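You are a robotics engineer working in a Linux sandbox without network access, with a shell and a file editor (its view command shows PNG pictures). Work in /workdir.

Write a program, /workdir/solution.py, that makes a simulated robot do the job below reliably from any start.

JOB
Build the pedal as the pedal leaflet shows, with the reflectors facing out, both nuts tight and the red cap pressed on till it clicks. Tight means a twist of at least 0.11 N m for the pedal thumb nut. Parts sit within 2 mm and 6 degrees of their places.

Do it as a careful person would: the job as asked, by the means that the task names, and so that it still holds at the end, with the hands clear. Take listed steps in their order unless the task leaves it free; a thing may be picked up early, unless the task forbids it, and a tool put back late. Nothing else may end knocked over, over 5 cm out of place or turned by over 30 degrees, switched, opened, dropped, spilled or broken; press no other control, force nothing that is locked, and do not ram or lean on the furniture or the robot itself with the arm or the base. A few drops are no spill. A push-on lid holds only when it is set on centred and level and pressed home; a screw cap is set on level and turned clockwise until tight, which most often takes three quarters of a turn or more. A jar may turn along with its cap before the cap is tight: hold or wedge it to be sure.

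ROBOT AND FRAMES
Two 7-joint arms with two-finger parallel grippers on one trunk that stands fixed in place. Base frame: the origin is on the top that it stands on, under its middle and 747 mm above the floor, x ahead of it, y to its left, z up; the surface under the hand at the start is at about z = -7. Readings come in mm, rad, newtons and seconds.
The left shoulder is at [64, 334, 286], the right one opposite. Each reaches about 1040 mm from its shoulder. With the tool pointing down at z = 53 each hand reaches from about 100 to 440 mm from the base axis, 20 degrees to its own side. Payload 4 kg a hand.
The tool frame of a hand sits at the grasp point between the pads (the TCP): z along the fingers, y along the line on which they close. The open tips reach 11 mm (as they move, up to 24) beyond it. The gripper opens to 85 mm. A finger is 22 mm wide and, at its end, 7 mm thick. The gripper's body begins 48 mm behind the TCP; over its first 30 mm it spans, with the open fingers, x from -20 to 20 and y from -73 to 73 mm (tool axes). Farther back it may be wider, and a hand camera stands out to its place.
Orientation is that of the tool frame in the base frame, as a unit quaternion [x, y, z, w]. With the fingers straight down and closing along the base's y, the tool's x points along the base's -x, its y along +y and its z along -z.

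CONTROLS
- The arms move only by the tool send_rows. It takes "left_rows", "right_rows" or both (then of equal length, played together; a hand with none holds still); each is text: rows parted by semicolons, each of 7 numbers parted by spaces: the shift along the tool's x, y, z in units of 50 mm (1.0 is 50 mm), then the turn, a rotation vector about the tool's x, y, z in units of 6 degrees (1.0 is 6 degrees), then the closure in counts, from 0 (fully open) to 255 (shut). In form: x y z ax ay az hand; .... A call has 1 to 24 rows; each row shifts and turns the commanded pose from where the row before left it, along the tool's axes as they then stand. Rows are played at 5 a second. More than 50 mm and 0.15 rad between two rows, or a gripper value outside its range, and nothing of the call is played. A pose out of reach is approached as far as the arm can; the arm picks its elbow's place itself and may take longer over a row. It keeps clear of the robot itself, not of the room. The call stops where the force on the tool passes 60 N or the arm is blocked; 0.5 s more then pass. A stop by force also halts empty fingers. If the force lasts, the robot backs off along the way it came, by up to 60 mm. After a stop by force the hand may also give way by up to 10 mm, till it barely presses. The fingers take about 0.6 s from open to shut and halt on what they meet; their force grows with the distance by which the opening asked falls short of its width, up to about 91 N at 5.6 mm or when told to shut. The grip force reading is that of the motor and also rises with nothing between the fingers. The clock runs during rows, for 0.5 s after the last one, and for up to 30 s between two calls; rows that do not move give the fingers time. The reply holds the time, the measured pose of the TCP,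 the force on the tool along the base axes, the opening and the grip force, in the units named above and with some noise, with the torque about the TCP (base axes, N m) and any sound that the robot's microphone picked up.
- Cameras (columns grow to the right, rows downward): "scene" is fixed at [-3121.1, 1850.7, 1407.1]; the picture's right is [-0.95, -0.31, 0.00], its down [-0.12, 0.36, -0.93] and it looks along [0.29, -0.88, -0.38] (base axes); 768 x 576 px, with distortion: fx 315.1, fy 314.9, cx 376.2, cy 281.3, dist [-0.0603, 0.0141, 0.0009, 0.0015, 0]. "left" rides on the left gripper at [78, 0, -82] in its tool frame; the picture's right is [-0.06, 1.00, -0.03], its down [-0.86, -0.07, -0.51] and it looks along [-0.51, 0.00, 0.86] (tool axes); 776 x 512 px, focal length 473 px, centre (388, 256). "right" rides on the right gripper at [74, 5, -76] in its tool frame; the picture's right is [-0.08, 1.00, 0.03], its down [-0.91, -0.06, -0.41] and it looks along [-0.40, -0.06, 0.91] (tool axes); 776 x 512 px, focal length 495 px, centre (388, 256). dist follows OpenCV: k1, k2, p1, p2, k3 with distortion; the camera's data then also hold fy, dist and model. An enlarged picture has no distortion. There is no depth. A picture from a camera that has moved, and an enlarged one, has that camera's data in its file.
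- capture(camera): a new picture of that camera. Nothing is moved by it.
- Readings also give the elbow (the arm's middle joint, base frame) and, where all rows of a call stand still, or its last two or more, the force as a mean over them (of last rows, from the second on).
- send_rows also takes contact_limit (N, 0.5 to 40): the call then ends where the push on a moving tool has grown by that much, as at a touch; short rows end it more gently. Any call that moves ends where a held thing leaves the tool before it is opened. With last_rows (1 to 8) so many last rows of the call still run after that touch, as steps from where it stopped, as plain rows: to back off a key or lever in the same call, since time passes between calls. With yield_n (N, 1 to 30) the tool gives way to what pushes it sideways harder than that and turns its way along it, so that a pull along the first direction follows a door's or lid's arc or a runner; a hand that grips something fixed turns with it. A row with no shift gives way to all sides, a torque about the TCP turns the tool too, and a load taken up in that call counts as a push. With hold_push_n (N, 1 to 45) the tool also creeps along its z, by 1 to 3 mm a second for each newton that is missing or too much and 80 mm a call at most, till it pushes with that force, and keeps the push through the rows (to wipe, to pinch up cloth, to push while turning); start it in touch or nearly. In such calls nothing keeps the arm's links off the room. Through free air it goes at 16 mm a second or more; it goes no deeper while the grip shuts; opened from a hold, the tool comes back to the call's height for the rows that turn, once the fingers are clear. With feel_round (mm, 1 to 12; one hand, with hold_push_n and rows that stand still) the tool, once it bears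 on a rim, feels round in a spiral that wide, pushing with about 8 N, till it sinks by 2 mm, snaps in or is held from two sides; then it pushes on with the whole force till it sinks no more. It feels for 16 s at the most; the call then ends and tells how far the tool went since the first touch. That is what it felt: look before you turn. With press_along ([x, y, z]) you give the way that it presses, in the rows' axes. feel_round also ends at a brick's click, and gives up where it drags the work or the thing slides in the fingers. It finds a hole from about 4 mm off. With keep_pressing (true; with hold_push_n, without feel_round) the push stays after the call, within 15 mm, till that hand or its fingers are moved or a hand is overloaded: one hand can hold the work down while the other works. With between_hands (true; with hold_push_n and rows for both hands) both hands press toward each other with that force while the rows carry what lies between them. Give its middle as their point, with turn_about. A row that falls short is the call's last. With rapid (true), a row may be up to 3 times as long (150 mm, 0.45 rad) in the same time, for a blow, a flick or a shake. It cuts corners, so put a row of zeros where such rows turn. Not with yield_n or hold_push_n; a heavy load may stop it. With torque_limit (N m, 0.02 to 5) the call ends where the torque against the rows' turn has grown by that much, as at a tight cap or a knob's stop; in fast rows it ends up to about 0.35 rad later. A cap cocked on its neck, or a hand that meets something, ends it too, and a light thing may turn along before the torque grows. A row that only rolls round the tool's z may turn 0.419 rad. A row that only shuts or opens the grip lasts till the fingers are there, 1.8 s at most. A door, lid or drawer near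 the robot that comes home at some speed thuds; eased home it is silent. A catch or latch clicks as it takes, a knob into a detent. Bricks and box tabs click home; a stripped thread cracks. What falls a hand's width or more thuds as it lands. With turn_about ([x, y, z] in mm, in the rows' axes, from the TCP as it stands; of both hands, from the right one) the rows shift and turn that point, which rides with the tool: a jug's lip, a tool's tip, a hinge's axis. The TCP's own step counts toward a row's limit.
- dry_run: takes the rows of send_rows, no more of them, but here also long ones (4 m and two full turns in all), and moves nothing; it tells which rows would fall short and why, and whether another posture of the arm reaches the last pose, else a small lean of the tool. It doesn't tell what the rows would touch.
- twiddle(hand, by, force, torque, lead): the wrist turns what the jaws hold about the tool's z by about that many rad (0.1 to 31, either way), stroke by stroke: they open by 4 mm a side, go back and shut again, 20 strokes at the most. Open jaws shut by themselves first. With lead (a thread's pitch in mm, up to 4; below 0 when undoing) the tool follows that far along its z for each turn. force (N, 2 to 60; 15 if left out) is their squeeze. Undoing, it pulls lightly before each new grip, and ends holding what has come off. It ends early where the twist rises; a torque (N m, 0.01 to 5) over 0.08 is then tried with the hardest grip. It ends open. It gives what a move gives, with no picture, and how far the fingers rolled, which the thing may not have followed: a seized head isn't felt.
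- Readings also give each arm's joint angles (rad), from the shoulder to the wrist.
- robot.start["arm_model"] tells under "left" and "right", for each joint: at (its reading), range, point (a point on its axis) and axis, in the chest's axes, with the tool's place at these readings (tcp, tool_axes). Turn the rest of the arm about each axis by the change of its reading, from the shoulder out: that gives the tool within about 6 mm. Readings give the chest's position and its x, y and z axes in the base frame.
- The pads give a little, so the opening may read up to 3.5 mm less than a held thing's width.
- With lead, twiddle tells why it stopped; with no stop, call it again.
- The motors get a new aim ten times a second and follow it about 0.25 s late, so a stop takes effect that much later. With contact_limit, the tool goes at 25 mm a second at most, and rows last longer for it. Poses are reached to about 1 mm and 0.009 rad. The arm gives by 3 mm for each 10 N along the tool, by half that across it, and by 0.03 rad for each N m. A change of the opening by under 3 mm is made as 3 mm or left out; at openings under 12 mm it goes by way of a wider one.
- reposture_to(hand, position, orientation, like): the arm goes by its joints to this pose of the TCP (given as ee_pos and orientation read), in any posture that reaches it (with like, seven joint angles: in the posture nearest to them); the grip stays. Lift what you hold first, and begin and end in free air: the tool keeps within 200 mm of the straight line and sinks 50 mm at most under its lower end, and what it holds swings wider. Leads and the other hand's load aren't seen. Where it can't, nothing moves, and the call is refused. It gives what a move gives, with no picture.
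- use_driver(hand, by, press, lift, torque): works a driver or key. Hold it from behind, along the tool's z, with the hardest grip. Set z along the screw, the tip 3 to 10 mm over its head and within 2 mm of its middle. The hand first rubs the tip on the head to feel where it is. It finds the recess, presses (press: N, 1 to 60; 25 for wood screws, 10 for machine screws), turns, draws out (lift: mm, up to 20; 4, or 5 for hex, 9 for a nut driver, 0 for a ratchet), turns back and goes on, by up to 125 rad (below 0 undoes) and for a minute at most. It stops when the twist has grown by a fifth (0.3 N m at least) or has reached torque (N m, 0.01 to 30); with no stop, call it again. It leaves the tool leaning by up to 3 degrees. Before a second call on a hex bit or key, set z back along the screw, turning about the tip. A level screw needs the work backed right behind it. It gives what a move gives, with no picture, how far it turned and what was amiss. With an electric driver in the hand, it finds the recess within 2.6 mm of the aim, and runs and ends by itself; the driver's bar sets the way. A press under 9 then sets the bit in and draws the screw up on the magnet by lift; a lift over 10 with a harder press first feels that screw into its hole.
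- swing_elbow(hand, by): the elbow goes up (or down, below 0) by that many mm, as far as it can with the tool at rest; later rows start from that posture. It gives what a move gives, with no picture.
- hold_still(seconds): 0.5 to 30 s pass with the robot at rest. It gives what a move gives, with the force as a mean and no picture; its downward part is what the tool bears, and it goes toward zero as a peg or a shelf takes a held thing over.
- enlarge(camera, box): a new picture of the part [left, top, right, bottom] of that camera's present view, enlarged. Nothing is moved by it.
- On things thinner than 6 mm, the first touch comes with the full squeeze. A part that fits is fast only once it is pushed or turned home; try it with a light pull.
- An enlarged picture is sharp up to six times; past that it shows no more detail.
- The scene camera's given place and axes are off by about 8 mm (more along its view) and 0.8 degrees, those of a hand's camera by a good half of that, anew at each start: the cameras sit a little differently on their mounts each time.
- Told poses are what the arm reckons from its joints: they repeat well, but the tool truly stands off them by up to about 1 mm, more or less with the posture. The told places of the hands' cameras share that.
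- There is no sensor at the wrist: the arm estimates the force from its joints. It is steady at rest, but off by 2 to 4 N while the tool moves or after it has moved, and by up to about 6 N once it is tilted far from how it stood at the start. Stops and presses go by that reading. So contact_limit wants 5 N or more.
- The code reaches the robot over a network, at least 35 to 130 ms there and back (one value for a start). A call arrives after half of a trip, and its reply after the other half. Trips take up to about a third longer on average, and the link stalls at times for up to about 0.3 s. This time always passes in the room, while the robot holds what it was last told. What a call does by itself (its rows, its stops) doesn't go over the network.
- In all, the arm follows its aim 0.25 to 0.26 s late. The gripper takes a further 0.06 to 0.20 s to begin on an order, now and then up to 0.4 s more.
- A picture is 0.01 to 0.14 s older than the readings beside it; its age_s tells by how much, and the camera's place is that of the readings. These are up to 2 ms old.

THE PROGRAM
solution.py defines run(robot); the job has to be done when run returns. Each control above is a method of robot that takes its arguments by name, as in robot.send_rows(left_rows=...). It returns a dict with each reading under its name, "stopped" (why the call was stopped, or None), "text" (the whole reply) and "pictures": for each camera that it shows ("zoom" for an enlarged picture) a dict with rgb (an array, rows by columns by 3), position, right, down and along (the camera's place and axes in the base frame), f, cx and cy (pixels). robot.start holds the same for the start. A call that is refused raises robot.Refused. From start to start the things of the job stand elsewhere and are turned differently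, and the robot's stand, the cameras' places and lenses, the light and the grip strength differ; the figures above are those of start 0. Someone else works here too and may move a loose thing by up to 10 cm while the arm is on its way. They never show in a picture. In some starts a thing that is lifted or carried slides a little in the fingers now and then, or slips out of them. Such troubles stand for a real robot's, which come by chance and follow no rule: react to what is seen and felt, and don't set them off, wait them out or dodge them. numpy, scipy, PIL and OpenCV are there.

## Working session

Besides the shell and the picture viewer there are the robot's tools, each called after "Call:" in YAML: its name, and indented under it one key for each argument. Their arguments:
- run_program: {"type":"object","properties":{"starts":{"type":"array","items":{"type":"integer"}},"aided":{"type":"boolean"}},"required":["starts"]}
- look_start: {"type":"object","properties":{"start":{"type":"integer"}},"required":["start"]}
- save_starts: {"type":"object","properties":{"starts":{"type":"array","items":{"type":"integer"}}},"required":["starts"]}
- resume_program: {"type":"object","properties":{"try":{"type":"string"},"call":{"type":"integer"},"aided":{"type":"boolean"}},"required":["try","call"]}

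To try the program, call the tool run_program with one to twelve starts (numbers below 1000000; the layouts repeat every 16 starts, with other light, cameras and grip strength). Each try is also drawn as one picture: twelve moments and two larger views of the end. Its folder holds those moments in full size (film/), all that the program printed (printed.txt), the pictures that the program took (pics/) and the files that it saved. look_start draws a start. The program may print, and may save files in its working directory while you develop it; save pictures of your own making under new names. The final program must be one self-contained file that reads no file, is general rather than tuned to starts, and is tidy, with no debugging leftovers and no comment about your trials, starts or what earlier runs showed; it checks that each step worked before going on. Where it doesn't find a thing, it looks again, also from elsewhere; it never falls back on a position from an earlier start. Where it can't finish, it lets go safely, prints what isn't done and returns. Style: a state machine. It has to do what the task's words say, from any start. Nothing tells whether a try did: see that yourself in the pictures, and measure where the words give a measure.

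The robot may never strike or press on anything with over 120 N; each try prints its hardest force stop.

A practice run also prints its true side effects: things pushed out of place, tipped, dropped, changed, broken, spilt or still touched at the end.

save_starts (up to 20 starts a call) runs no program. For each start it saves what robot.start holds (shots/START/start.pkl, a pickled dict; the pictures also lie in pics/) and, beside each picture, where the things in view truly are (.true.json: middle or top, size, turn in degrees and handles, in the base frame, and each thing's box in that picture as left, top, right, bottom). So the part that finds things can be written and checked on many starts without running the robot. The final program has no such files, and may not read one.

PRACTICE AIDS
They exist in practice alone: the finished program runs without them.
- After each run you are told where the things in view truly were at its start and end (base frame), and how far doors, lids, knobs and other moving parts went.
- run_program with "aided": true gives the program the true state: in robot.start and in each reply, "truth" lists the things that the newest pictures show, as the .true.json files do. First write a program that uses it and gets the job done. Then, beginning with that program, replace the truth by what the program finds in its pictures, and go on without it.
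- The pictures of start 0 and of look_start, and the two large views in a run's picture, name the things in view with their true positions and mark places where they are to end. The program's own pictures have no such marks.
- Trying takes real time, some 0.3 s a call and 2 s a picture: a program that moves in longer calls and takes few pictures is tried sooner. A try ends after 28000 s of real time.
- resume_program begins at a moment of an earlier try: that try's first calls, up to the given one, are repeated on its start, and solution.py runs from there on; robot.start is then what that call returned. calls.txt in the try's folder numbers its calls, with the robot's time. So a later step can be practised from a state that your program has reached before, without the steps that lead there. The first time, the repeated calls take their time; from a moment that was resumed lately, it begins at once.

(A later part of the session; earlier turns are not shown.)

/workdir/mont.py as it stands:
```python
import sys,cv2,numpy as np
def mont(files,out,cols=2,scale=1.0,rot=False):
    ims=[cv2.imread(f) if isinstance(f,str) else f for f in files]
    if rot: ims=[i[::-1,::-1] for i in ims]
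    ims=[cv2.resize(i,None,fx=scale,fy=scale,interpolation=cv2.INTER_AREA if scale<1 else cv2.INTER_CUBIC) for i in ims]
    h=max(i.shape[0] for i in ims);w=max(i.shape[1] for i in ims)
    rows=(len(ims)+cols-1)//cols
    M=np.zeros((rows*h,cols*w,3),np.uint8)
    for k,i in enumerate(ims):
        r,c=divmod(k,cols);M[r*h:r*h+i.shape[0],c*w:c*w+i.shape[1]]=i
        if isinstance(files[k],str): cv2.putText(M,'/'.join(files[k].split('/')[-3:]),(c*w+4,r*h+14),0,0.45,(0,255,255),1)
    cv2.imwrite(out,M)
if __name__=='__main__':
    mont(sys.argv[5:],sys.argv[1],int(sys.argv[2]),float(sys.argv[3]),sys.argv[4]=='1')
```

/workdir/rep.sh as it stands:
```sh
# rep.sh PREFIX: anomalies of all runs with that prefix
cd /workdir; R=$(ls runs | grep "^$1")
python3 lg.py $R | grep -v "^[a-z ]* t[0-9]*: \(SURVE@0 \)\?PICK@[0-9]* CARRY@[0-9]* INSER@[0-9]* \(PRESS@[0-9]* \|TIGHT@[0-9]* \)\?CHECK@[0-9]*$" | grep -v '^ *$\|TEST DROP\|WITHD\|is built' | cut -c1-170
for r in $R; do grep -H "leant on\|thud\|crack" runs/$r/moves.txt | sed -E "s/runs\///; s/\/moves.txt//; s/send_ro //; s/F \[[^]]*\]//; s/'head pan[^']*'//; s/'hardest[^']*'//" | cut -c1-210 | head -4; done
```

```bash
cd /workdir && sh rep.sh 046 | head -70; sed -n 95,206p src/b_shapes.py
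```

```text
== 046_start139
second tread block t276: PICK@162
       plan left [156.59 317.7 55.32] head8 pitch-30 w19.0 open31 cost17 seat pur10.5
   CARRY@175 INSER@178 CHECK@183
== 046_start140
barrel t151: PICK@82
       plan right [ 173.13 -425.09 61.88] head-45 pitch-20 w24.1 open36 cost10 seat pur10.3
   CARRY@95 INSER@98 PRESS@107 CHECK@114
second tread block t319: PICK@173
       plan right [102.66 24.93 61.79] head10 pitch-10 w25.3 open37 cost8 STAGE pur10.7
   SET_D@182 PICK@190 CARRY@201 INSER@204 CHECK@209
first thumb nut t504: PICK@282
       >> pick: the fingers met something on their way to the thumb nut
   RECOV@288 INSPE@290
       study #58 2.2s thumb nut m0.68 [123.84 -98.42 -3.16] yaw0.0 tilt[-0. -0.]
   PICK@297 CARRY@305 INSER@308 TIGHT@312 CHECK@325
== 046_start141
second reflector t367: PICK@205 CARRY@213
       find_in_hand #46 0.0s reflector m0.75 d[-0.14 -0.11 1.69] r[0.91 0.01 0.16] sz-0.003
   INSER@216 CHECK@221
== 046_start142
barrel t144: PICK@79
       plan left [ 136.89 -277.67 56.08] head30 pitch-20 w23.2 open35 cost8 seat pur10.4
   CARRY@89 INSER@92 PRESS@101 CHECK@108
== 046_start143
lower bearing t0: SURVE@0 PICK@56
       plan right [ 190.96 -438.17 42.39] head-15 pitch-20 w18.0 open30 cost9 seat pur5.9
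   CARRY@65 INSER@68 CHECK@73
upper bearing t206: PICK@115
       >> pick: the left arm can't follow the planned way
   RECOV@120 INSPE@121
       study #29 1.1s bearing m0.89 [ 188.9 -371.28 18.28] yaw0.0 tilt[-0. -0.]
   PICK@131 CARRY@147 INSER@150 PRESS@155 CHECK@163
       follow_jig #41 0.1s jig m0.44 [ 211.81 -220.32 49.91] yaw-91.0 tilt[0. 0.] sz0.000
red cap t857: PICK@330
       >> pick: the red cap is no longer under the fingers
   RECOV@339 INSPE@341
       study #65 1.8s red cap m0.49 [ 245.07 -419.56 19.12] yaw-27.4 tilt[-26.4 -50.9]
   PICK@348
       plan right [ 237.38 -441.67 37.27] head63 pitch54 w16.8 open29 cost64 seat pur2.0
       confirm #66 0.0s red cap m0.39 [ 245.24 -416.84 19.14] yaw-12.5 tilt[-12.4 -55.9] moved[0.2 2.7 0. ]
   PICK@353
       plan right [ 243.49 -440.18 37.27] head77 pitch54 w16.8 open29 cost64 seat pur2.0
       confirm #67 0.1s red cap m0.36 [ 243.85 -416.21 19.16] yaw-3.1 tilt[ -3.1 -57.2] moved[-1.4 0.6 0. ]
   INSPE@357
       study #69 1.1s red cap m0.83 [ 242.04 -422.05 9.78] yaw-0.0 tilt[0. 0.]
   PICK@364
       plan right [ 248.52 -420.31 36.57] head15 pitch-20 w16.8 open29 cost5 seat pur6.0
   CARRY@373 INSER@376 PRESS@380 CHECK@387
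== 046_start144
second thumb nut t633: PICK@281
       plan left [ 157.31 -286.79 20.56] head15 pitch-20 w18.2 open30 cost16 seat pur8.4
       confirm #56 0.1s thumb nut m0.38 [ 153.25 -287.71 -7.11] yaw-0.0 tilt[-0. 0.] moved[-1.4 -0.2 0. ]
   INSPE@289
       study #58 2.5s thumb nut m0.80 [ 162.07 -286.85 1.83] yaw-83.8 tilt[-57. -6.2]
   PICK@297
       plan left [ 156.46 -287.46 21.13] head6 pitch-20 w18.2 open30 cost8 STAGE-SLIDE pur5.1
   SLIDE@306 INSPE@311
       study #62 2.5s thumb nut m0.80 [ 140.35 -248.04 1.84] yaw-83.5 tilt[-56.9 -6.5]
   PICK@319
       plan left [ 135.28 -248.62 20.63] head6 pitch-10 w18.2 open30 cost8 STAGE pur5.7
   SET_D@328 INSPE@336
       study #67 2.4s thumb nut m0.80 [300.27 -6.02 13.65] yaw-179.9 tilt[-0.1 57.3]
   PICK@343
       plan right [300.24 14.15 29.37] head90 pitch-38 w18.2 open30 cost10 STAGE pur6.9
   SET_D@355 PICK@364
       >> pick: the thumb nut slipped out as it was lifted
   RECOV@377 INSPE@378
       study #74 2.4s thumb nut m0.79 [301.8 0.67 4.87] yaw0.0 tilt[0. 0.]
   PICK@385
    return [(x, y, z) for x, y in outline for z in heights]


UPRIGHT, OVER, ON_BACK, ON_FRONT, ON_SIDE, ON_COLLAR = 0 * X, 180 * X, -90 * Y, 90 * Y, 90 * X, 51 * X
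EITHER_WAY_UP = [(UPRIGHT, 0), (OVER, 0), (ON_SIDE, 360)]
BEARING = Kind("bearing", bearing_shape(), [(UPRIGHT, 0), (ON_SIDE, 180)], hold=3.25, bite=3.0,
               colour=BLUE, core=layers_of(circle(7.4, sides=12), [6.5]))
BARREL = Kind("barrel", barrel_shape(), [(UPRIGHT, 0), (ON_SIDE, 180)], hold=54, bite=10,
              core=layers_of(circle(8, sides=4), [6, 24, 40, 58]))
BLOCK = Kind("tread block", block_shape(), [(UPRIGHT, 360), (ON_BACK, 180), (ON_FRONT, 180), (ON_SIDE, 360)],
             hold=54, bite=10, colour=BLACK, core=layers_of(rectangle(-8, 12, -7.5, 7.5), [4, 22, 42, 60, 62]))
REFLECTOR = Kind("reflector", reflector_shape(), [(UPRIGHT, 180), (ON_BACK, 180), (ON_SIDE, 180)],
                 hold=54, bite=8, colour=AMBER, core=layers_of([(0, -4), (0, 4)], [4, 14, 24, 34, 43, 52, 59]))
PLATE = Kind("end plate", plate_shape(), [(UPRIGHT, 180)], hold=1.5, bite=3.5)
NUT = Kind("thumb nut", nut_shape(), [*EITHER_WAY_UP, (ON_COLLAR, 360)], hold=8.5, bite=5,
           colour=AMBER, core=layers_of(circle(6.3, sides=10), [10]), reversible=False)
CAP = Kind("red cap", cap_shape(), EITHER_WAY_UP, hold=6.5, bite=4.5,
           colour=RED, core=layers_of(circle(6.3, sides=10), [7]), reversible=False)
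JIG = Kind("jig", jig_shape(), [(UPRIGHT, 180)], colour=BLUE, reversible=False,
           core=layers_of([(x, y) for x in (-55, -20, 20, 55) for y in (-34, 34)], [FOOT_HEIGHT - JIG_RISE]))
BOARD = Shape(14.0).solid(BOARD_OUTLINE, -BOARD_THICKNESS, 0, creases=(0, 0, 0))

# The wooden pegs, rests and holders that are fixed to the board: outline, height and what rests on top.
FIXTURES = ([(circle(8, x, -75), 8.0, BEARING) for x in (160, 230)]
            + [(rectangle(x - 4, x + 4, 40, 80), 12.0, PLATE) for x in (211, 249)]
            + [(rectangle(x - 10, x + 10, 10.5, 39.5), 16.0, None) for x in (-280, -190)])


class Step:
    """One part to fit. x and z give its seat in the jig's frame. Its underside meets the jig at the
    height entry and slides freely down to rest. A snug part has to be pressed, by fingers straddle apart."""

    def __init__(self, title, kind, x, z, entry, straddle, rest=None, snug=False):
        self.title, self.kind, self.x, self.z, self.straddle = title, kind, x, z, straddle
        self.entry, self.rest, self.snug = entry, z if rest is None else rest, snug


LEAFLET = [
    Step("lower bearing", BEARING, 0, 0, SPINDLE_TOP, 13),
    Step("barrel", BARREL, 0, 0, SPINDLE_TOP, 15, rest=10.0, snug=True),
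    Step("upper bearing", BEARING, 0, 57.4, SPINDLE_TOP, 13, snug=True),
    Step("first tread block", BLOCK, ROD_X, 0, ROD_TOP, 12),
    Step("second tread block", BLOCK, -ROD_X, 0, ROD_TOP, 12),
    Step("first reflector", REFLECTOR, ROD_X + SLOT_X, 0, BODY_TOP, 0),
    Step("second reflector", REFLECTOR, -ROD_X - SLOT_X, 0, BODY_TOP, 0),
    Step("end plate", PLATE, 0, BODY_TOP, ROD_TOP, 14),
    Step("first thumb nut", NUT, ROD_X, PLATE_TOP, ROD_TOP, 26, rest=71.5),
    Step("second thumb nut", NUT, -ROD_X, PLATE_TOP, ROD_TOP, 26, rest=71.5),
    Step("red cap", CAP, 0, 67.7, SPINDLE_TOP, 0, rest=69.0, snug=True),
]

# --------------------------------------------------------------------------- the gripper


def tip_reach(gap):
    """How far the finger tips stand beyond the TCP; they swing on 57.5 mm links."""
    return -33.3 + np.sqrt(57.5 ** 2 - (gap / 2 - 5.5) ** 2)


def finger_boxes(gap):
    """One finger as boxes in the tool frame: half width in x, then the spans in y and z."""
    y, tip = gap / 2, tip_reach(gap)
    return [(11, y, y + 6.6, tip - 37, tip - 2), (8.5, y, y + 6.6, tip - 37, tip),
            (8, y + 6, y + 13.5, tip - 40, tip - 6), (19.5, y + 1, y + 15, tip - 58, tip - 37.5),
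            (14, y + 1, y + 32, tip - 58, tip - 40), (20, 0.6 * y, 0.5 * y + 52, -55, tip - 54)]


@functools.lru_cache(maxsize=None)
def jaws_shape(gap):
    shape = Shape(5.0).bulk(rectangle(-20, 20, -70, 70), -95, -48)
    for half, y0, y1, z0, z1 in finger_boxes(gap):
        shape.bulk(rectangle(-half, half, y0, y1), z0, z1).bulk(rectangle(-half, half, -y1, -y0), z0, z1)
    return shape


def box_points(low, high, spacing):
    """Points all over the faces of a box."""
    axes = [np.linspace(a, b, 1 + int(np.ceil((b - a) / spacing))) for a, b in zip(low, high)]
    points = np.stack(np.meshgrid(*axes), -1).reshape(-1, 3)
    return points[np.any((points == low) | (points == high), 1)]


@functools.lru_cache(maxsize=None)
def finger_points(gaps):
    """Points on both fingers at each of these openings."""
    one = np.concatenate([box_points((-half, y0, z0), (half, y1, z1), 4.0)
                          for gap in gaps for half, y0, y1, z0, z1 in finger_boxes(gap)[:3]])
    return np.r_[one, one * [1, -1, 1]]


@functools.lru_cache(maxsize=None)
def body_points(gap):
    """Points on the knuckles, the palm, the camera and the wrist."""
    knuckle = np.concatenate([box_points((-half, y0, z0), (half, y1, z1), 12.0)
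                              for half, y0, y1, z0, z1 in finger_boxes(gap)[3:]])
    wrist = layers_of(circle(45, sides=20), np.arange(-78, -350, -15)) + layers_of(circle(32, sides=14), [-78])
    return np.r_[knuckle, knuckle * [1, -1, 1], box_points((-20, -40, -50), (20, 40, -48), 12.0),
                 box_points((50, -46, -115), (102, 46, -70), 14.0), wrist]


def strip_shape():
    """The light flank of a finger pad that faces the camera, from the middle of the pad's tip."""
    shape = Shape(1.0)
    for y in (-2.5, 2.5):
        shape.edge([11, y, -36], [11, y, -11], X, X)
    shape.spacing = 0.25
    return shape.edge([11, -2, -36.7], [11, 2, -36.7], X, X).edge([10.3, -2, -1.7], [10.3, 2, -1.7], X, X)


STRIP = strip_shape()
```

```bash
cd /workdir && cat dv.py; grep -n -E "reflector" runs/046_start140/log.txt | cut -c1-150; ls -t v | head -30
```

```text
import pickle,glob,cv2,numpy as np,json,sys
from mont import mont
np.set_printoptions(precision=2,suppress=True,linewidth=200)
def load(f):
    d=pickle.load(open(f,'rb'))
    if d['pic']['rgb'].ndim<3: d['pic']['rgb']=cv2.imdecode(d['pic']['rgb'],1)
    d['file']=f
    return d
def shots(run): return [load(f) for f in sorted(glob.glob(f'runs/{run}/s[0-9]*.pkl'))]
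def bgr(d):
    im=np.ascontiguousarray(d['pic']['rgb'][:,:,::-1]); cv2.putText(im,d['file'][5:-4],(4,14),0,0.45,(0,255,255),1); return im
if __name__=='__main__':
    # dv.py cols scale run idx,idx,.. [run idx,..]
    ims=[]
    for run,idx in zip(sys.argv[3::2],sys.argv[4::2]):
        fs=sorted(glob.glob(f'runs/{run}/s[0-9]*.pkl'))
        ims+=[bgr(load(fs[int(i)])) for i in idx.split(',')] if idx!='all' else [bgr(load(f)) for f in fs]
    mont(ims,'v/a.png',int(sys.argv[1]),float(sys.argv[2]))
15:        reflector m0.44 [274.48 121.39   7.84] yaw92.8 tilt[ 0. -0.]
16:        reflector m0.40 [280.24 223.     7.35] yaw82.2 tilt[ 0. -0.]
85:CHOOSE first reflector call 212 t390
86:PICK first reflector call 212 t390
88:    confirm #43 0.0s reflector m0.59 [274.73 120.37   7.84] yaw90.5 tilt[-0. -0.] moved[ 0.3 -1.  -0. ]
89:CARRY first reflector call 223 t412
91:    find_in_hand #45 0.1s reflector m0.76 d[-0.03  0.16  0.12] r[-0.33 -0.01 -0.07] sz-0.013
93:INSERT first reflector call 226 t414
94:CHECK first reflector call 234 t428
96:    find_on_jig #46 0.4s first reflector m0.86 [-0.3  -0.09  0.18] yaw0.9 tilt[-0.1  0. ]
98:  >> The first reflector is home.
99:CHOOSE second reflector call 237 t433
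100:PICK second reflector call 237 t433
102:    confirm #47 0.0s reflector m0.78 [281.05 221.3    7.35] yaw80.8 tilt[0. 0.] moved[ 0.8 -1.7 -0. ]
103:CARRY second reflector call 245 t446
105:    find_in_hand #49 0.0s reflector m0.68 d[ 0.01 -0.45 -0.04] r[1.17 0.12 0.07] sz0.000
107:INSERT second reflector call 248 t448
108:CHECK second reflector call 256 t464
110:    find_on_jig #50 0.4s second reflector m0.77 [-0.09  0.13 -0.04] yaw-0.4 tilt[ 0.  -0.4]
112:  >> The second reflector is home.
a.png
R22.pkl
c.png
b.png
t7a.txt
t7b.txt
loose_005_start33.pkl
loose_005_start32.pkl
loose_003_start17.pkl
loose_003_start16.pkl
loose_005_start15.pkl
loose_005_start14.pkl
loose_005_start13.pkl
loose_005_start12.pkl
loose_005_start11.pkl
loose_005_start10.pkl
loose_005_start9.pkl
loose_004_start8.pkl
loose_004_start7.pkl
loose_004_start6.pkl
loose_004_start5.pkl
loose_004_start4.pkl
loose_004_start3.pkl
loose_004_start2.pkl
loose_003_start1.pkl
```

```bash
cd /workdir && python3 dv.py 2 0.9 046_start140 46,50,45,49 && sed -n 55,92p src/b_shapes.py; cat leaf.py
```

```text
    shape = Shape(1.5).solid(circle(8.87), 0.1, 10.7, creases=(0.4, 0, 0))
    shape.solid(circle(8.87), 10.7, 13, circle(7.5), creases=(None, 0, 0.5))
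    return shape.mark(circle(5.1, sides=24), 0, -1)


def jig_shape():
    shape = Shape(3.0).solid(stadium(90, 24), -3, 0, creases=(0, 0, 1))
    shape.solid(circle(4.87), 0, 73.8, creases=(0, 0, 0))
    shape.solid(circle(4.87, sides=24), 73.8, SPINDLE_TOP, circle(3.7, sides=24), creases=(None, 0, 0.5))
    for x in (-ROD_X, ROD_X):
        shape.solid(rectangle(x - 2.5, x + 2.5, -2.5, 2.5), 0, 63.6, creases=(0, 0.3, 0.3))
        shape.solid(circle(2.5, x, sides=20), 63.5, 76.6, creases=(None, 0, 0))
        shape.solid(circle(2.5, x, sides=12), 76.6, ROD_TOP, circle(1.5, x, sides=12), creases=(None, 0, 1))
    shape.spacing = 6.0
    return shape.solid(FOOT_OUTLINE, -JIG_RISE, FOOT_HEIGHT - JIG_RISE, creases=(0, 0, 0.4))


AMBER, RED, BLACK, BLUE, NAVY = range(5)


class Kind:
    """A sort of thing: its shape, the ways it can lie, and its colour with points that show it.

    A way to lie is a turn from upright, with the period of its look about the vertical (0: round).
    It is held at the height hold, with the finger tips bite beyond. A reversible thing is the same
    upside down."""

    def __init__(self, name, shape, ways, hold=0.0, bite=0.0, colour=None, core=(), reversible=True):
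        self.name, self.shape, self.hold, self.bite = name, shape, hold, bite
        self.colour, self.core, self.reversible = colour, np.reshape(core, (-1, 3)), reversible
        self.ways = [(turn(tip), period) for tip, period in ways]
        self.period = ways[0][1]
        self.low, self.high = shape.points.min(0), shape.points.max(0)
        self.size = self.high - self.low
        self.centre = (self.low + self.high) / 2
        self.middle = self.centre * Z
        self.tall = self.size[2] > 40

def run(robot):
    h=Hand(robot,'right'); h.go(frame([300,-330,400],tool_rotation(0,50)))
    v=h.zoom(box_points((470,-500,0),(620,-60,230),400)); cv2.imwrite('leaf.png',h.capture().rgb[:,:,::-1])
```

View /workdir/v/a.png

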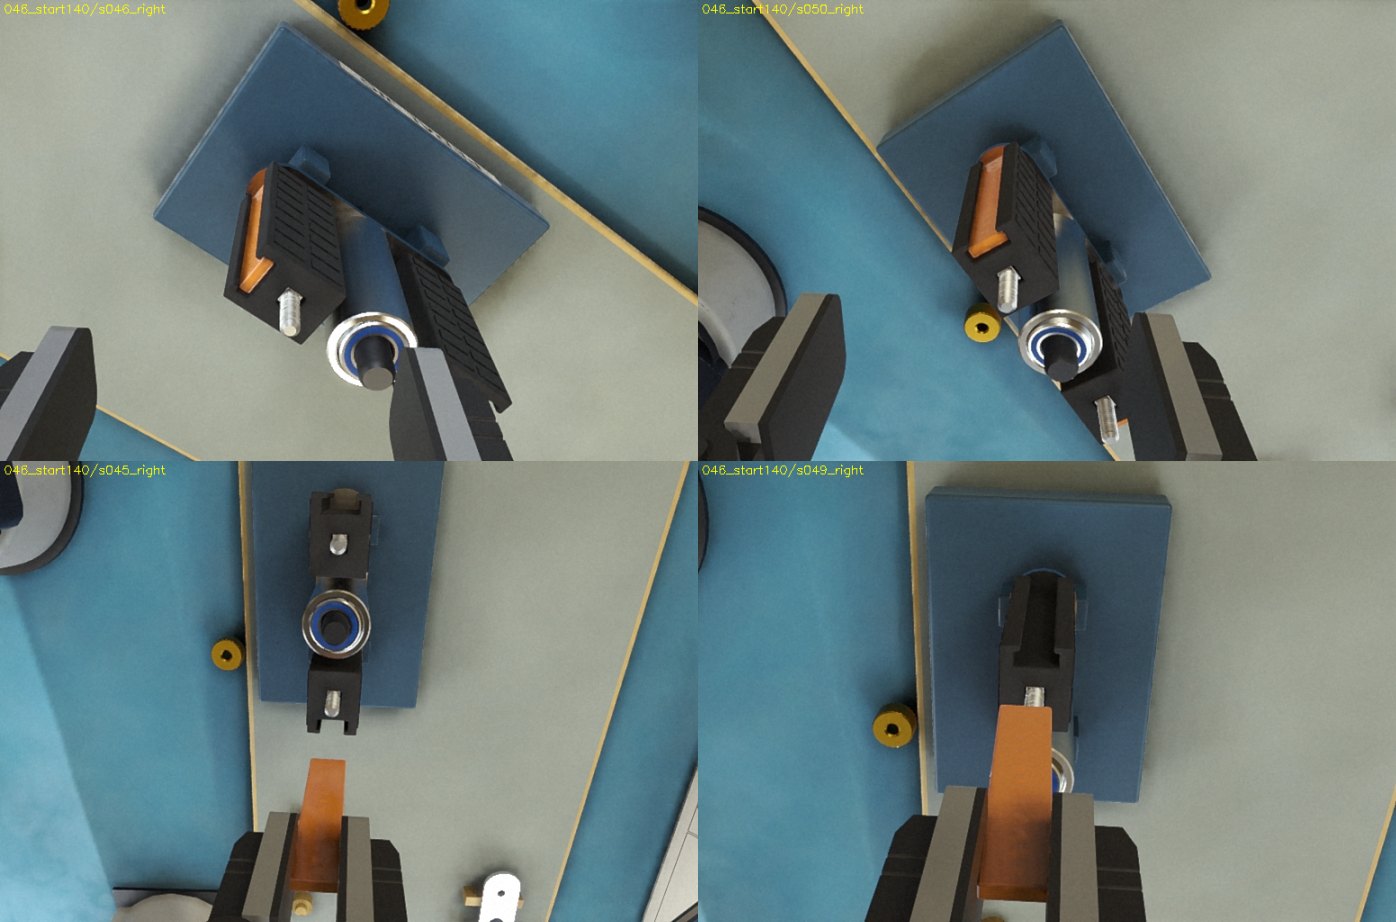

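```bash
cd /workdir && ls runs/*/leaf.png | wc -l; ls runs/*/leaf.png | tr '\n' ' '; python3 - <<'EOF'
import glob,cv2
from mont import mont
fs=sorted(glob.glob('runs/*/leaf.png'))[:12]
ims=[]
for f in fs:
    im=cv2.imread(f); cv2.putText(im,f[5:-9],(4,20),0,0.7,(0,255,255),2); ims.append(im)
mont(ims,'v/a.png',3,0.65)
EOF
```

```text
6
runs/038_start2/leaf.png runs/038_start27/leaf.png runs/038_start3/leaf.png runs/038_start46/leaf.png runs/038_start5/leaf.png runs/038_start9/leaf.png 
```

View /workdir/v/a.png

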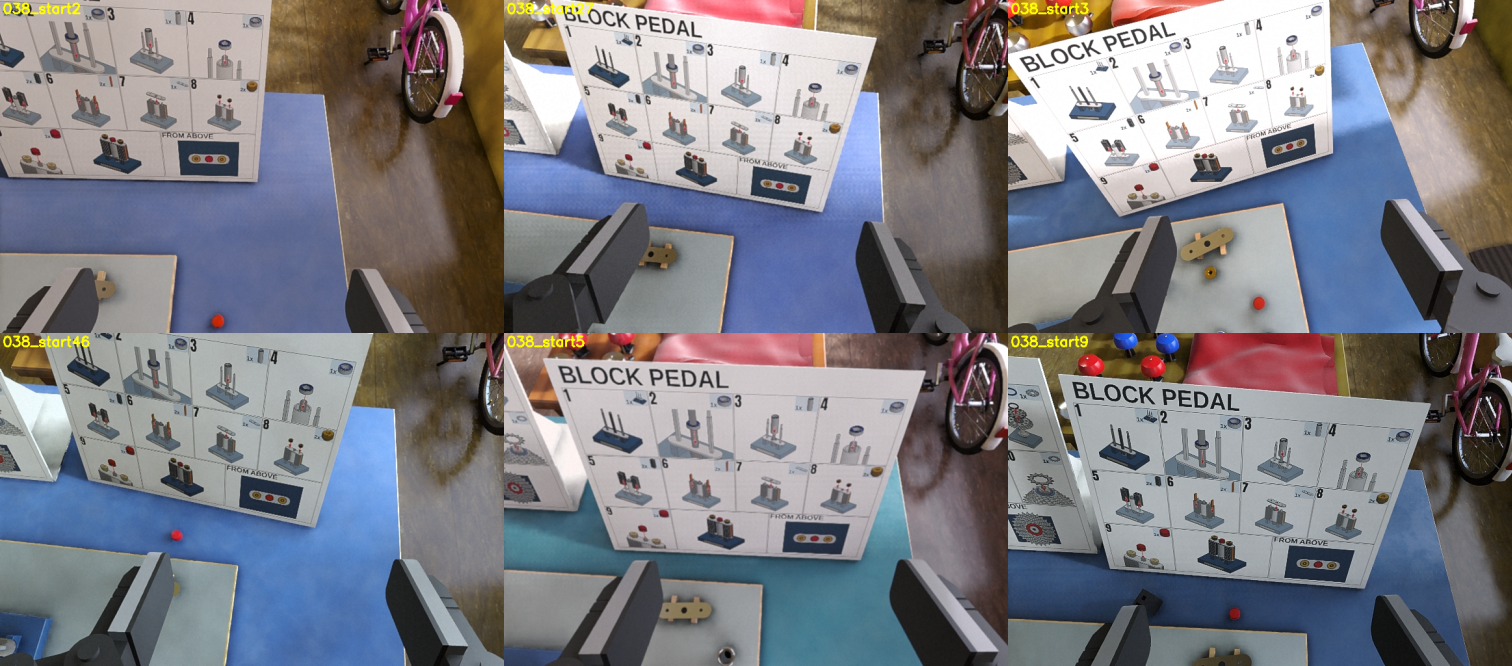

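```bash
cd /workdir && sh rep.sh 046 | tail -n +71 | cut -c1-150 | head -90
```

```text
       >> pick: the thumb nut slipped out as it was lifted
   RECOV@397 INSPE@398
       study #78 2.6s thumb nut m0.78 [304.23 -7.65 14. ] yaw36.4 tilt[ 34. -46.1]
   PICK@405
       plan right [316.19 -23.89 29.37] head-54 pitch-38 w18.2 open30 cost10 STAGE pur7.2
   SET_D@414 INSPE@422
       study #83 2.3s thumb nut m0.77 [300.39 3.59 5.04] yaw0.0 tilt[0. 0.]
   PICK@429 CARRY@437 INSER@440 TIGHT@445 CHECK@454
== 046_start145
barrel t140: INSPE@80
       study #25 0.5s barrel m0.65 [ 192.59 -430.75 9.01] yaw2.6 tilt[ 2.6 -57.2]
   PICK@89
       plan right [ 197.79 -493.06 23.79] head93 pitch54 w23.3 open35 cost56 seat pur4.5
   CARRY@98
       find_in_hand #28 0.1s barrel m0.61 d[ 0.1 -1.94 0.49] r[-0.86 0.18 0.01] sz-0.004
   INSER@101 PRESS@112 CHECK@119
first reflector t344: PICK@195 CARRY@203
       find_in_hand #44 0.0s reflector m0.67 d[-0.36 -0.2 1.96] r[-0.55 -0.5 -0.06] sz-0.006
   INSER@206 CHECK@211
second reflector t373: PICK@214 CARRY@222
       find_in_hand #48 0.1s reflector m0.64 d[-0.16 -0.15 1.66] r[-0.35 -0.28 -0.04] sz-0.005
   INSER@225 CHECK@233 SQUAR@236 CHECK@242
end plate t421: PICK@245 CARRY@258
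       >> carry: the left arm was stopped on its way: stopped in row 9 (left hand): the held thing left the tool; the commanded pose is now the measur
   RECOV@260 CHECK@261
       find_on_jig #53 0.2s end plate m0.08 [ 0.42 -0.88 -1.97] yaw0.4 tilt[-1.2 -0.1]
       find_on_jig #54 0.2s end plate m0.11 [ 0.44 0.26 -0.9 ] yaw0.2 tilt[-0.1 0.4]
       >> check: the end plate is not on the jig
   SEARC@267 PICK@295 CARRY@305 INSER@308 CHECK@313
red cap t971: PICK@380
       plan left [ 164.23 -345.81 22.95] head15 pitch-20 w16.6 open29 cost14 seat pur8.0
   CARRY@389 INSER@392 PRESS@396 CHECK@404
== 046_start146
first tread block t227: PICK@135
       plan right [142.88 236.93 55.83] head-9 pitch-0 w24.2 open36 cost10 STAGE pur11.0
   SET_D@147 PICK@155 CARRY@163 INSER@166 CHECK@171
== 046_start147
lower bearing t0: SURVE@0
       barrel m0.31 [ 208.31 -317.31 9.15] yaw-0.0 tilt[-0. 0.]
   PICK@57 CARRY@69 INSER@72 CHECK@77
first reflector t336: PICK@185 CARRY@197
       find_in_hand #42 0.0s reflector m0.65 d[-0.55 -0.16 1.6 ] r[ 0.57 -0.13 0.02] sz-0.016
   INSER@200 CHECK@208
second reflector t382: PICK@211 CARRY@219 INSER@222 CHECK@227 SQUAR@230 CHECK@236
== 046_start148
second thumb nut t797: PICK@279
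       confirm #56 0.1s thumb nut m0.28 [ 136.55 -172.65 -6.45] yaw0.0 tilt[ 0. -0.] moved[0.2 0.5 0. ]
   INSPE@282
       study #58 2.6s thumb nut m0.78 [ 143.46 -177. 2.32] yaw-122.3 tilt[-48.4 30.6]
   PICK@289
       plan left [ 133.76 -172.36 21.36] head180 pitch0 w19.4 open31 cost49 STAGE-SLIDE pur8.8
   SLIDE@296 INSPE@301
       study #62 2.4s thumb nut m0.78 [ 118.76 -171.44 2.91] yaw-123.4 tilt[-47.8 31.5]
   PICK@309
       plan left [ 111.92 -166.94 22.01] head-33 pitch0 w17.7 open30 cost1 STAGE pur5.0
   SET_D@317 INSPE@325
       study #67 2.4s thumb nut m0.78 [313.27 21.12 14.37] yaw179.8 tilt[ 0.2 57.3]
   PICK@332
       plan right [313.33 41.07 29.68] head90 pitch-38 w17.7 open30 cost10 STAGE pur7.2
   SET_D@345 PICK@354 CARRY@362 INSER@365
       >> insert: the second thumb nut went down beside its seat
   RECOV@372 CARRY@373 INSER@376 TIGHT@381 CHECK@394
== 046_start149
second reflector t328: PICK@198 PICK@201 CARRY@209 INSER@212 CHECK@217
end plate t356: PICK@220 PICK@226 CARRY@234 INSER@237 CHECK@242
first thumb nut t389: PICK@245 PICK@248 CARRY@256
       >> carry: the left arm was stopped on its way: stopped in row 10 (left hand): the held thing left the tool; the commanded pose is now the measu
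   RECOV@258 CHECK@259
       find_on_jig #57 0.3s first thumb nut m0.00 [-0.03 -0.59 -0.86] yaw0.0 tilt[ 0.1 -0.5]
       find_on_jig #58 0.3s first thumb nut m0.00 [-0.3 0.01 0.58] yaw-0.0 tilt[-0.4 -0.2]
       >> check: the first thumb nut is not on the jig
   SEARC@265 PICK@294 CARRY@306 INSER@309 TIGHT@313 CHECK@326
red cap t1027: PICK@363 PICK@370 CARRY@378 INSER@381 PRESS@385 CHECK@392
== 046_start150
barrel t142: PICK@79
       plan left [ 169.79 -364.25 59.35] head30 pitch-20 w24.2 open36 cost11 seat pur10.3
   CARRY@89 INSER@92 PRESS@145 CHECK@152
       >> check: the barrel stands 7.5 mm high
   SQUAR@155 PRESS@162 CHECK@169
red cap t954: PICK@367
       plan right [ 326.28 -380.02 22.78] head-90 pitch-20 w17.3 open29 cost24 seat pur2.9
       >> pick: the fingers closed to 17.6 mm, not on the red cap
   RECOV@378 INSPE@381
       study #64 1.3s red cap m0.82 [ 319.7 -369.46 -5.24] yaw-0.0 tilt[-0. 0.]
   PICK@388 CARRY@399 INSER@402 PRESS@406 CHECK@413
046_start144:376 t839 l 10 212  [300.7, 1.1, 169.2]  g 14.1 0.1 q [ 0.24  0.64 -1.06  1.82  0.64  1.07 -0.5 ] ['heard: thud', 'stopped in row 10 (left
046_start149:258 t406 l 14 216  [196.1, -69.5, 163.1]  g 13.1 0.1 q [-1.59 -0.47 -2.63  1.8  -0.28  0.94  0.24] ['heard: thud', 'stopped in row 10 (le
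```

```bash
cd /workdir && for r in runs/046_*; do echo -n "$r: "; grep twiddle $r/moves.txt | grep -c "torque asked"; done; grep twiddle runs/046_start139/moves.txt | sed -E 's/q \[[^]]*\]//' | cut -c1-420; grep -h -o "heard[^]]*" runs/046_*/moves.txt | sort | uniq -c
```

```text
runs/046_start139: 4
runs/046_start140: 4
runs/046_start141: 4
runs/046_start142: 4
runs/046_start143: 4
runs/046_start144: 4
runs/046_start145: 4
runs/046_start146: 4
runs/046_start147: 4
runs/046_start148: 4
runs/046_start149: 4
runs/046_start150: 4
271 t519 twiddle r 1  {'by': 16, 'force': 20, 'torque': 0.22, 'lead': 0.8} [215.3, 37.5, 134.2] F [1.8, -1.3, 0.4] g 25.5 0.0  ['fingers rolled: 16.005', 'strokes: 6']
274 t587 twiddle r 1  {'by': 16, 'force': 20, 'torque': 0.22, 'lead': 0.8} [214.7, 38.0, 134.8] F [2.3, -0.6, -1.0] g 26.5 0.0  ['fingers rolled: 16.005', 'strokes: 6']
277 t632 twiddle r 1  {'by': 16, 'force': 20, 'torque': 0.22, 'lead': 0.8} [215.3, 38.1, 136.4] F [1.2, -0.4, 0.1] g 26.5 0.0  ['fingers rolled: 5.201', 'strokes: 5', 'stopped: the twist at the wrist rose to the torque asked for']
279 t646 twiddle r 1  {'by': 1.5, 'force': 20, 'torque': 0.22, 'lead': 0.8} [215.0, 38.5, 136.6] F [2.6, -0.1, 0.6] g 26.0 0.0  ['fingers rolled: 0.0', 'strokes: 2', 'stopped: the twist at the wrist rose to the torque asked for']
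310 t760 twiddle l 1  {'by': 16, 'force': 20, 'torque': 0.22, 'lead': 0.8} [218.6, 90.2, 133.4] F [0.7, -1.4, -0.4] g 26.0 0.1  ['fingers rolled: 16.005', 'strokes: 6']
313 t839 twiddle l 1  {'by': 16, 'force': 20, 'torque': 0.22, 'lead': 0.8} [217.5, 90.3, 132.4] F [0.0, -0.6, -1.8] g 69.2 0.1  ['fingers rolled: 16.005', 'strokes: 6']
316 t874 twiddle l 1  {'by': 16, 'force': 20, 'torque': 0.22, 'lead': 0.8} [218.5, 90.5, 136.2] F [0.1, -0.6, -0.9] g 26.5 0.0  ['fingers rolled: 4.8', 'strokes: 4', 'stopped: the twist at the wrist rose to the torque asked for']
318 t886 twiddle l 1  {'by': 1.5, 'force': 20, 'torque': 0.22, 'lead': 0.8} [218.3, 90.7, 136.3] F [-0.2, -2.1, -2.4] g 25.2 0.0  ['fingers rolled: 0.035', 'strokes: 2', 'stopped: the twist at the wrist rose to the torque asked for']
      9 heard: snap'
      2 heard: snap', "stopped in row 5 (left hand): the force on the tool changed by as much as was asked; the commanded pose now lies on the row's line, as far along as the tool got"
      1 heard: snap', 'stops so far: 1, the hardest at 60 N'
      2 heard: thud', 'stopped in row 10 (left hand): the held thing left the tool; the commanded pose is now the measured one'
```

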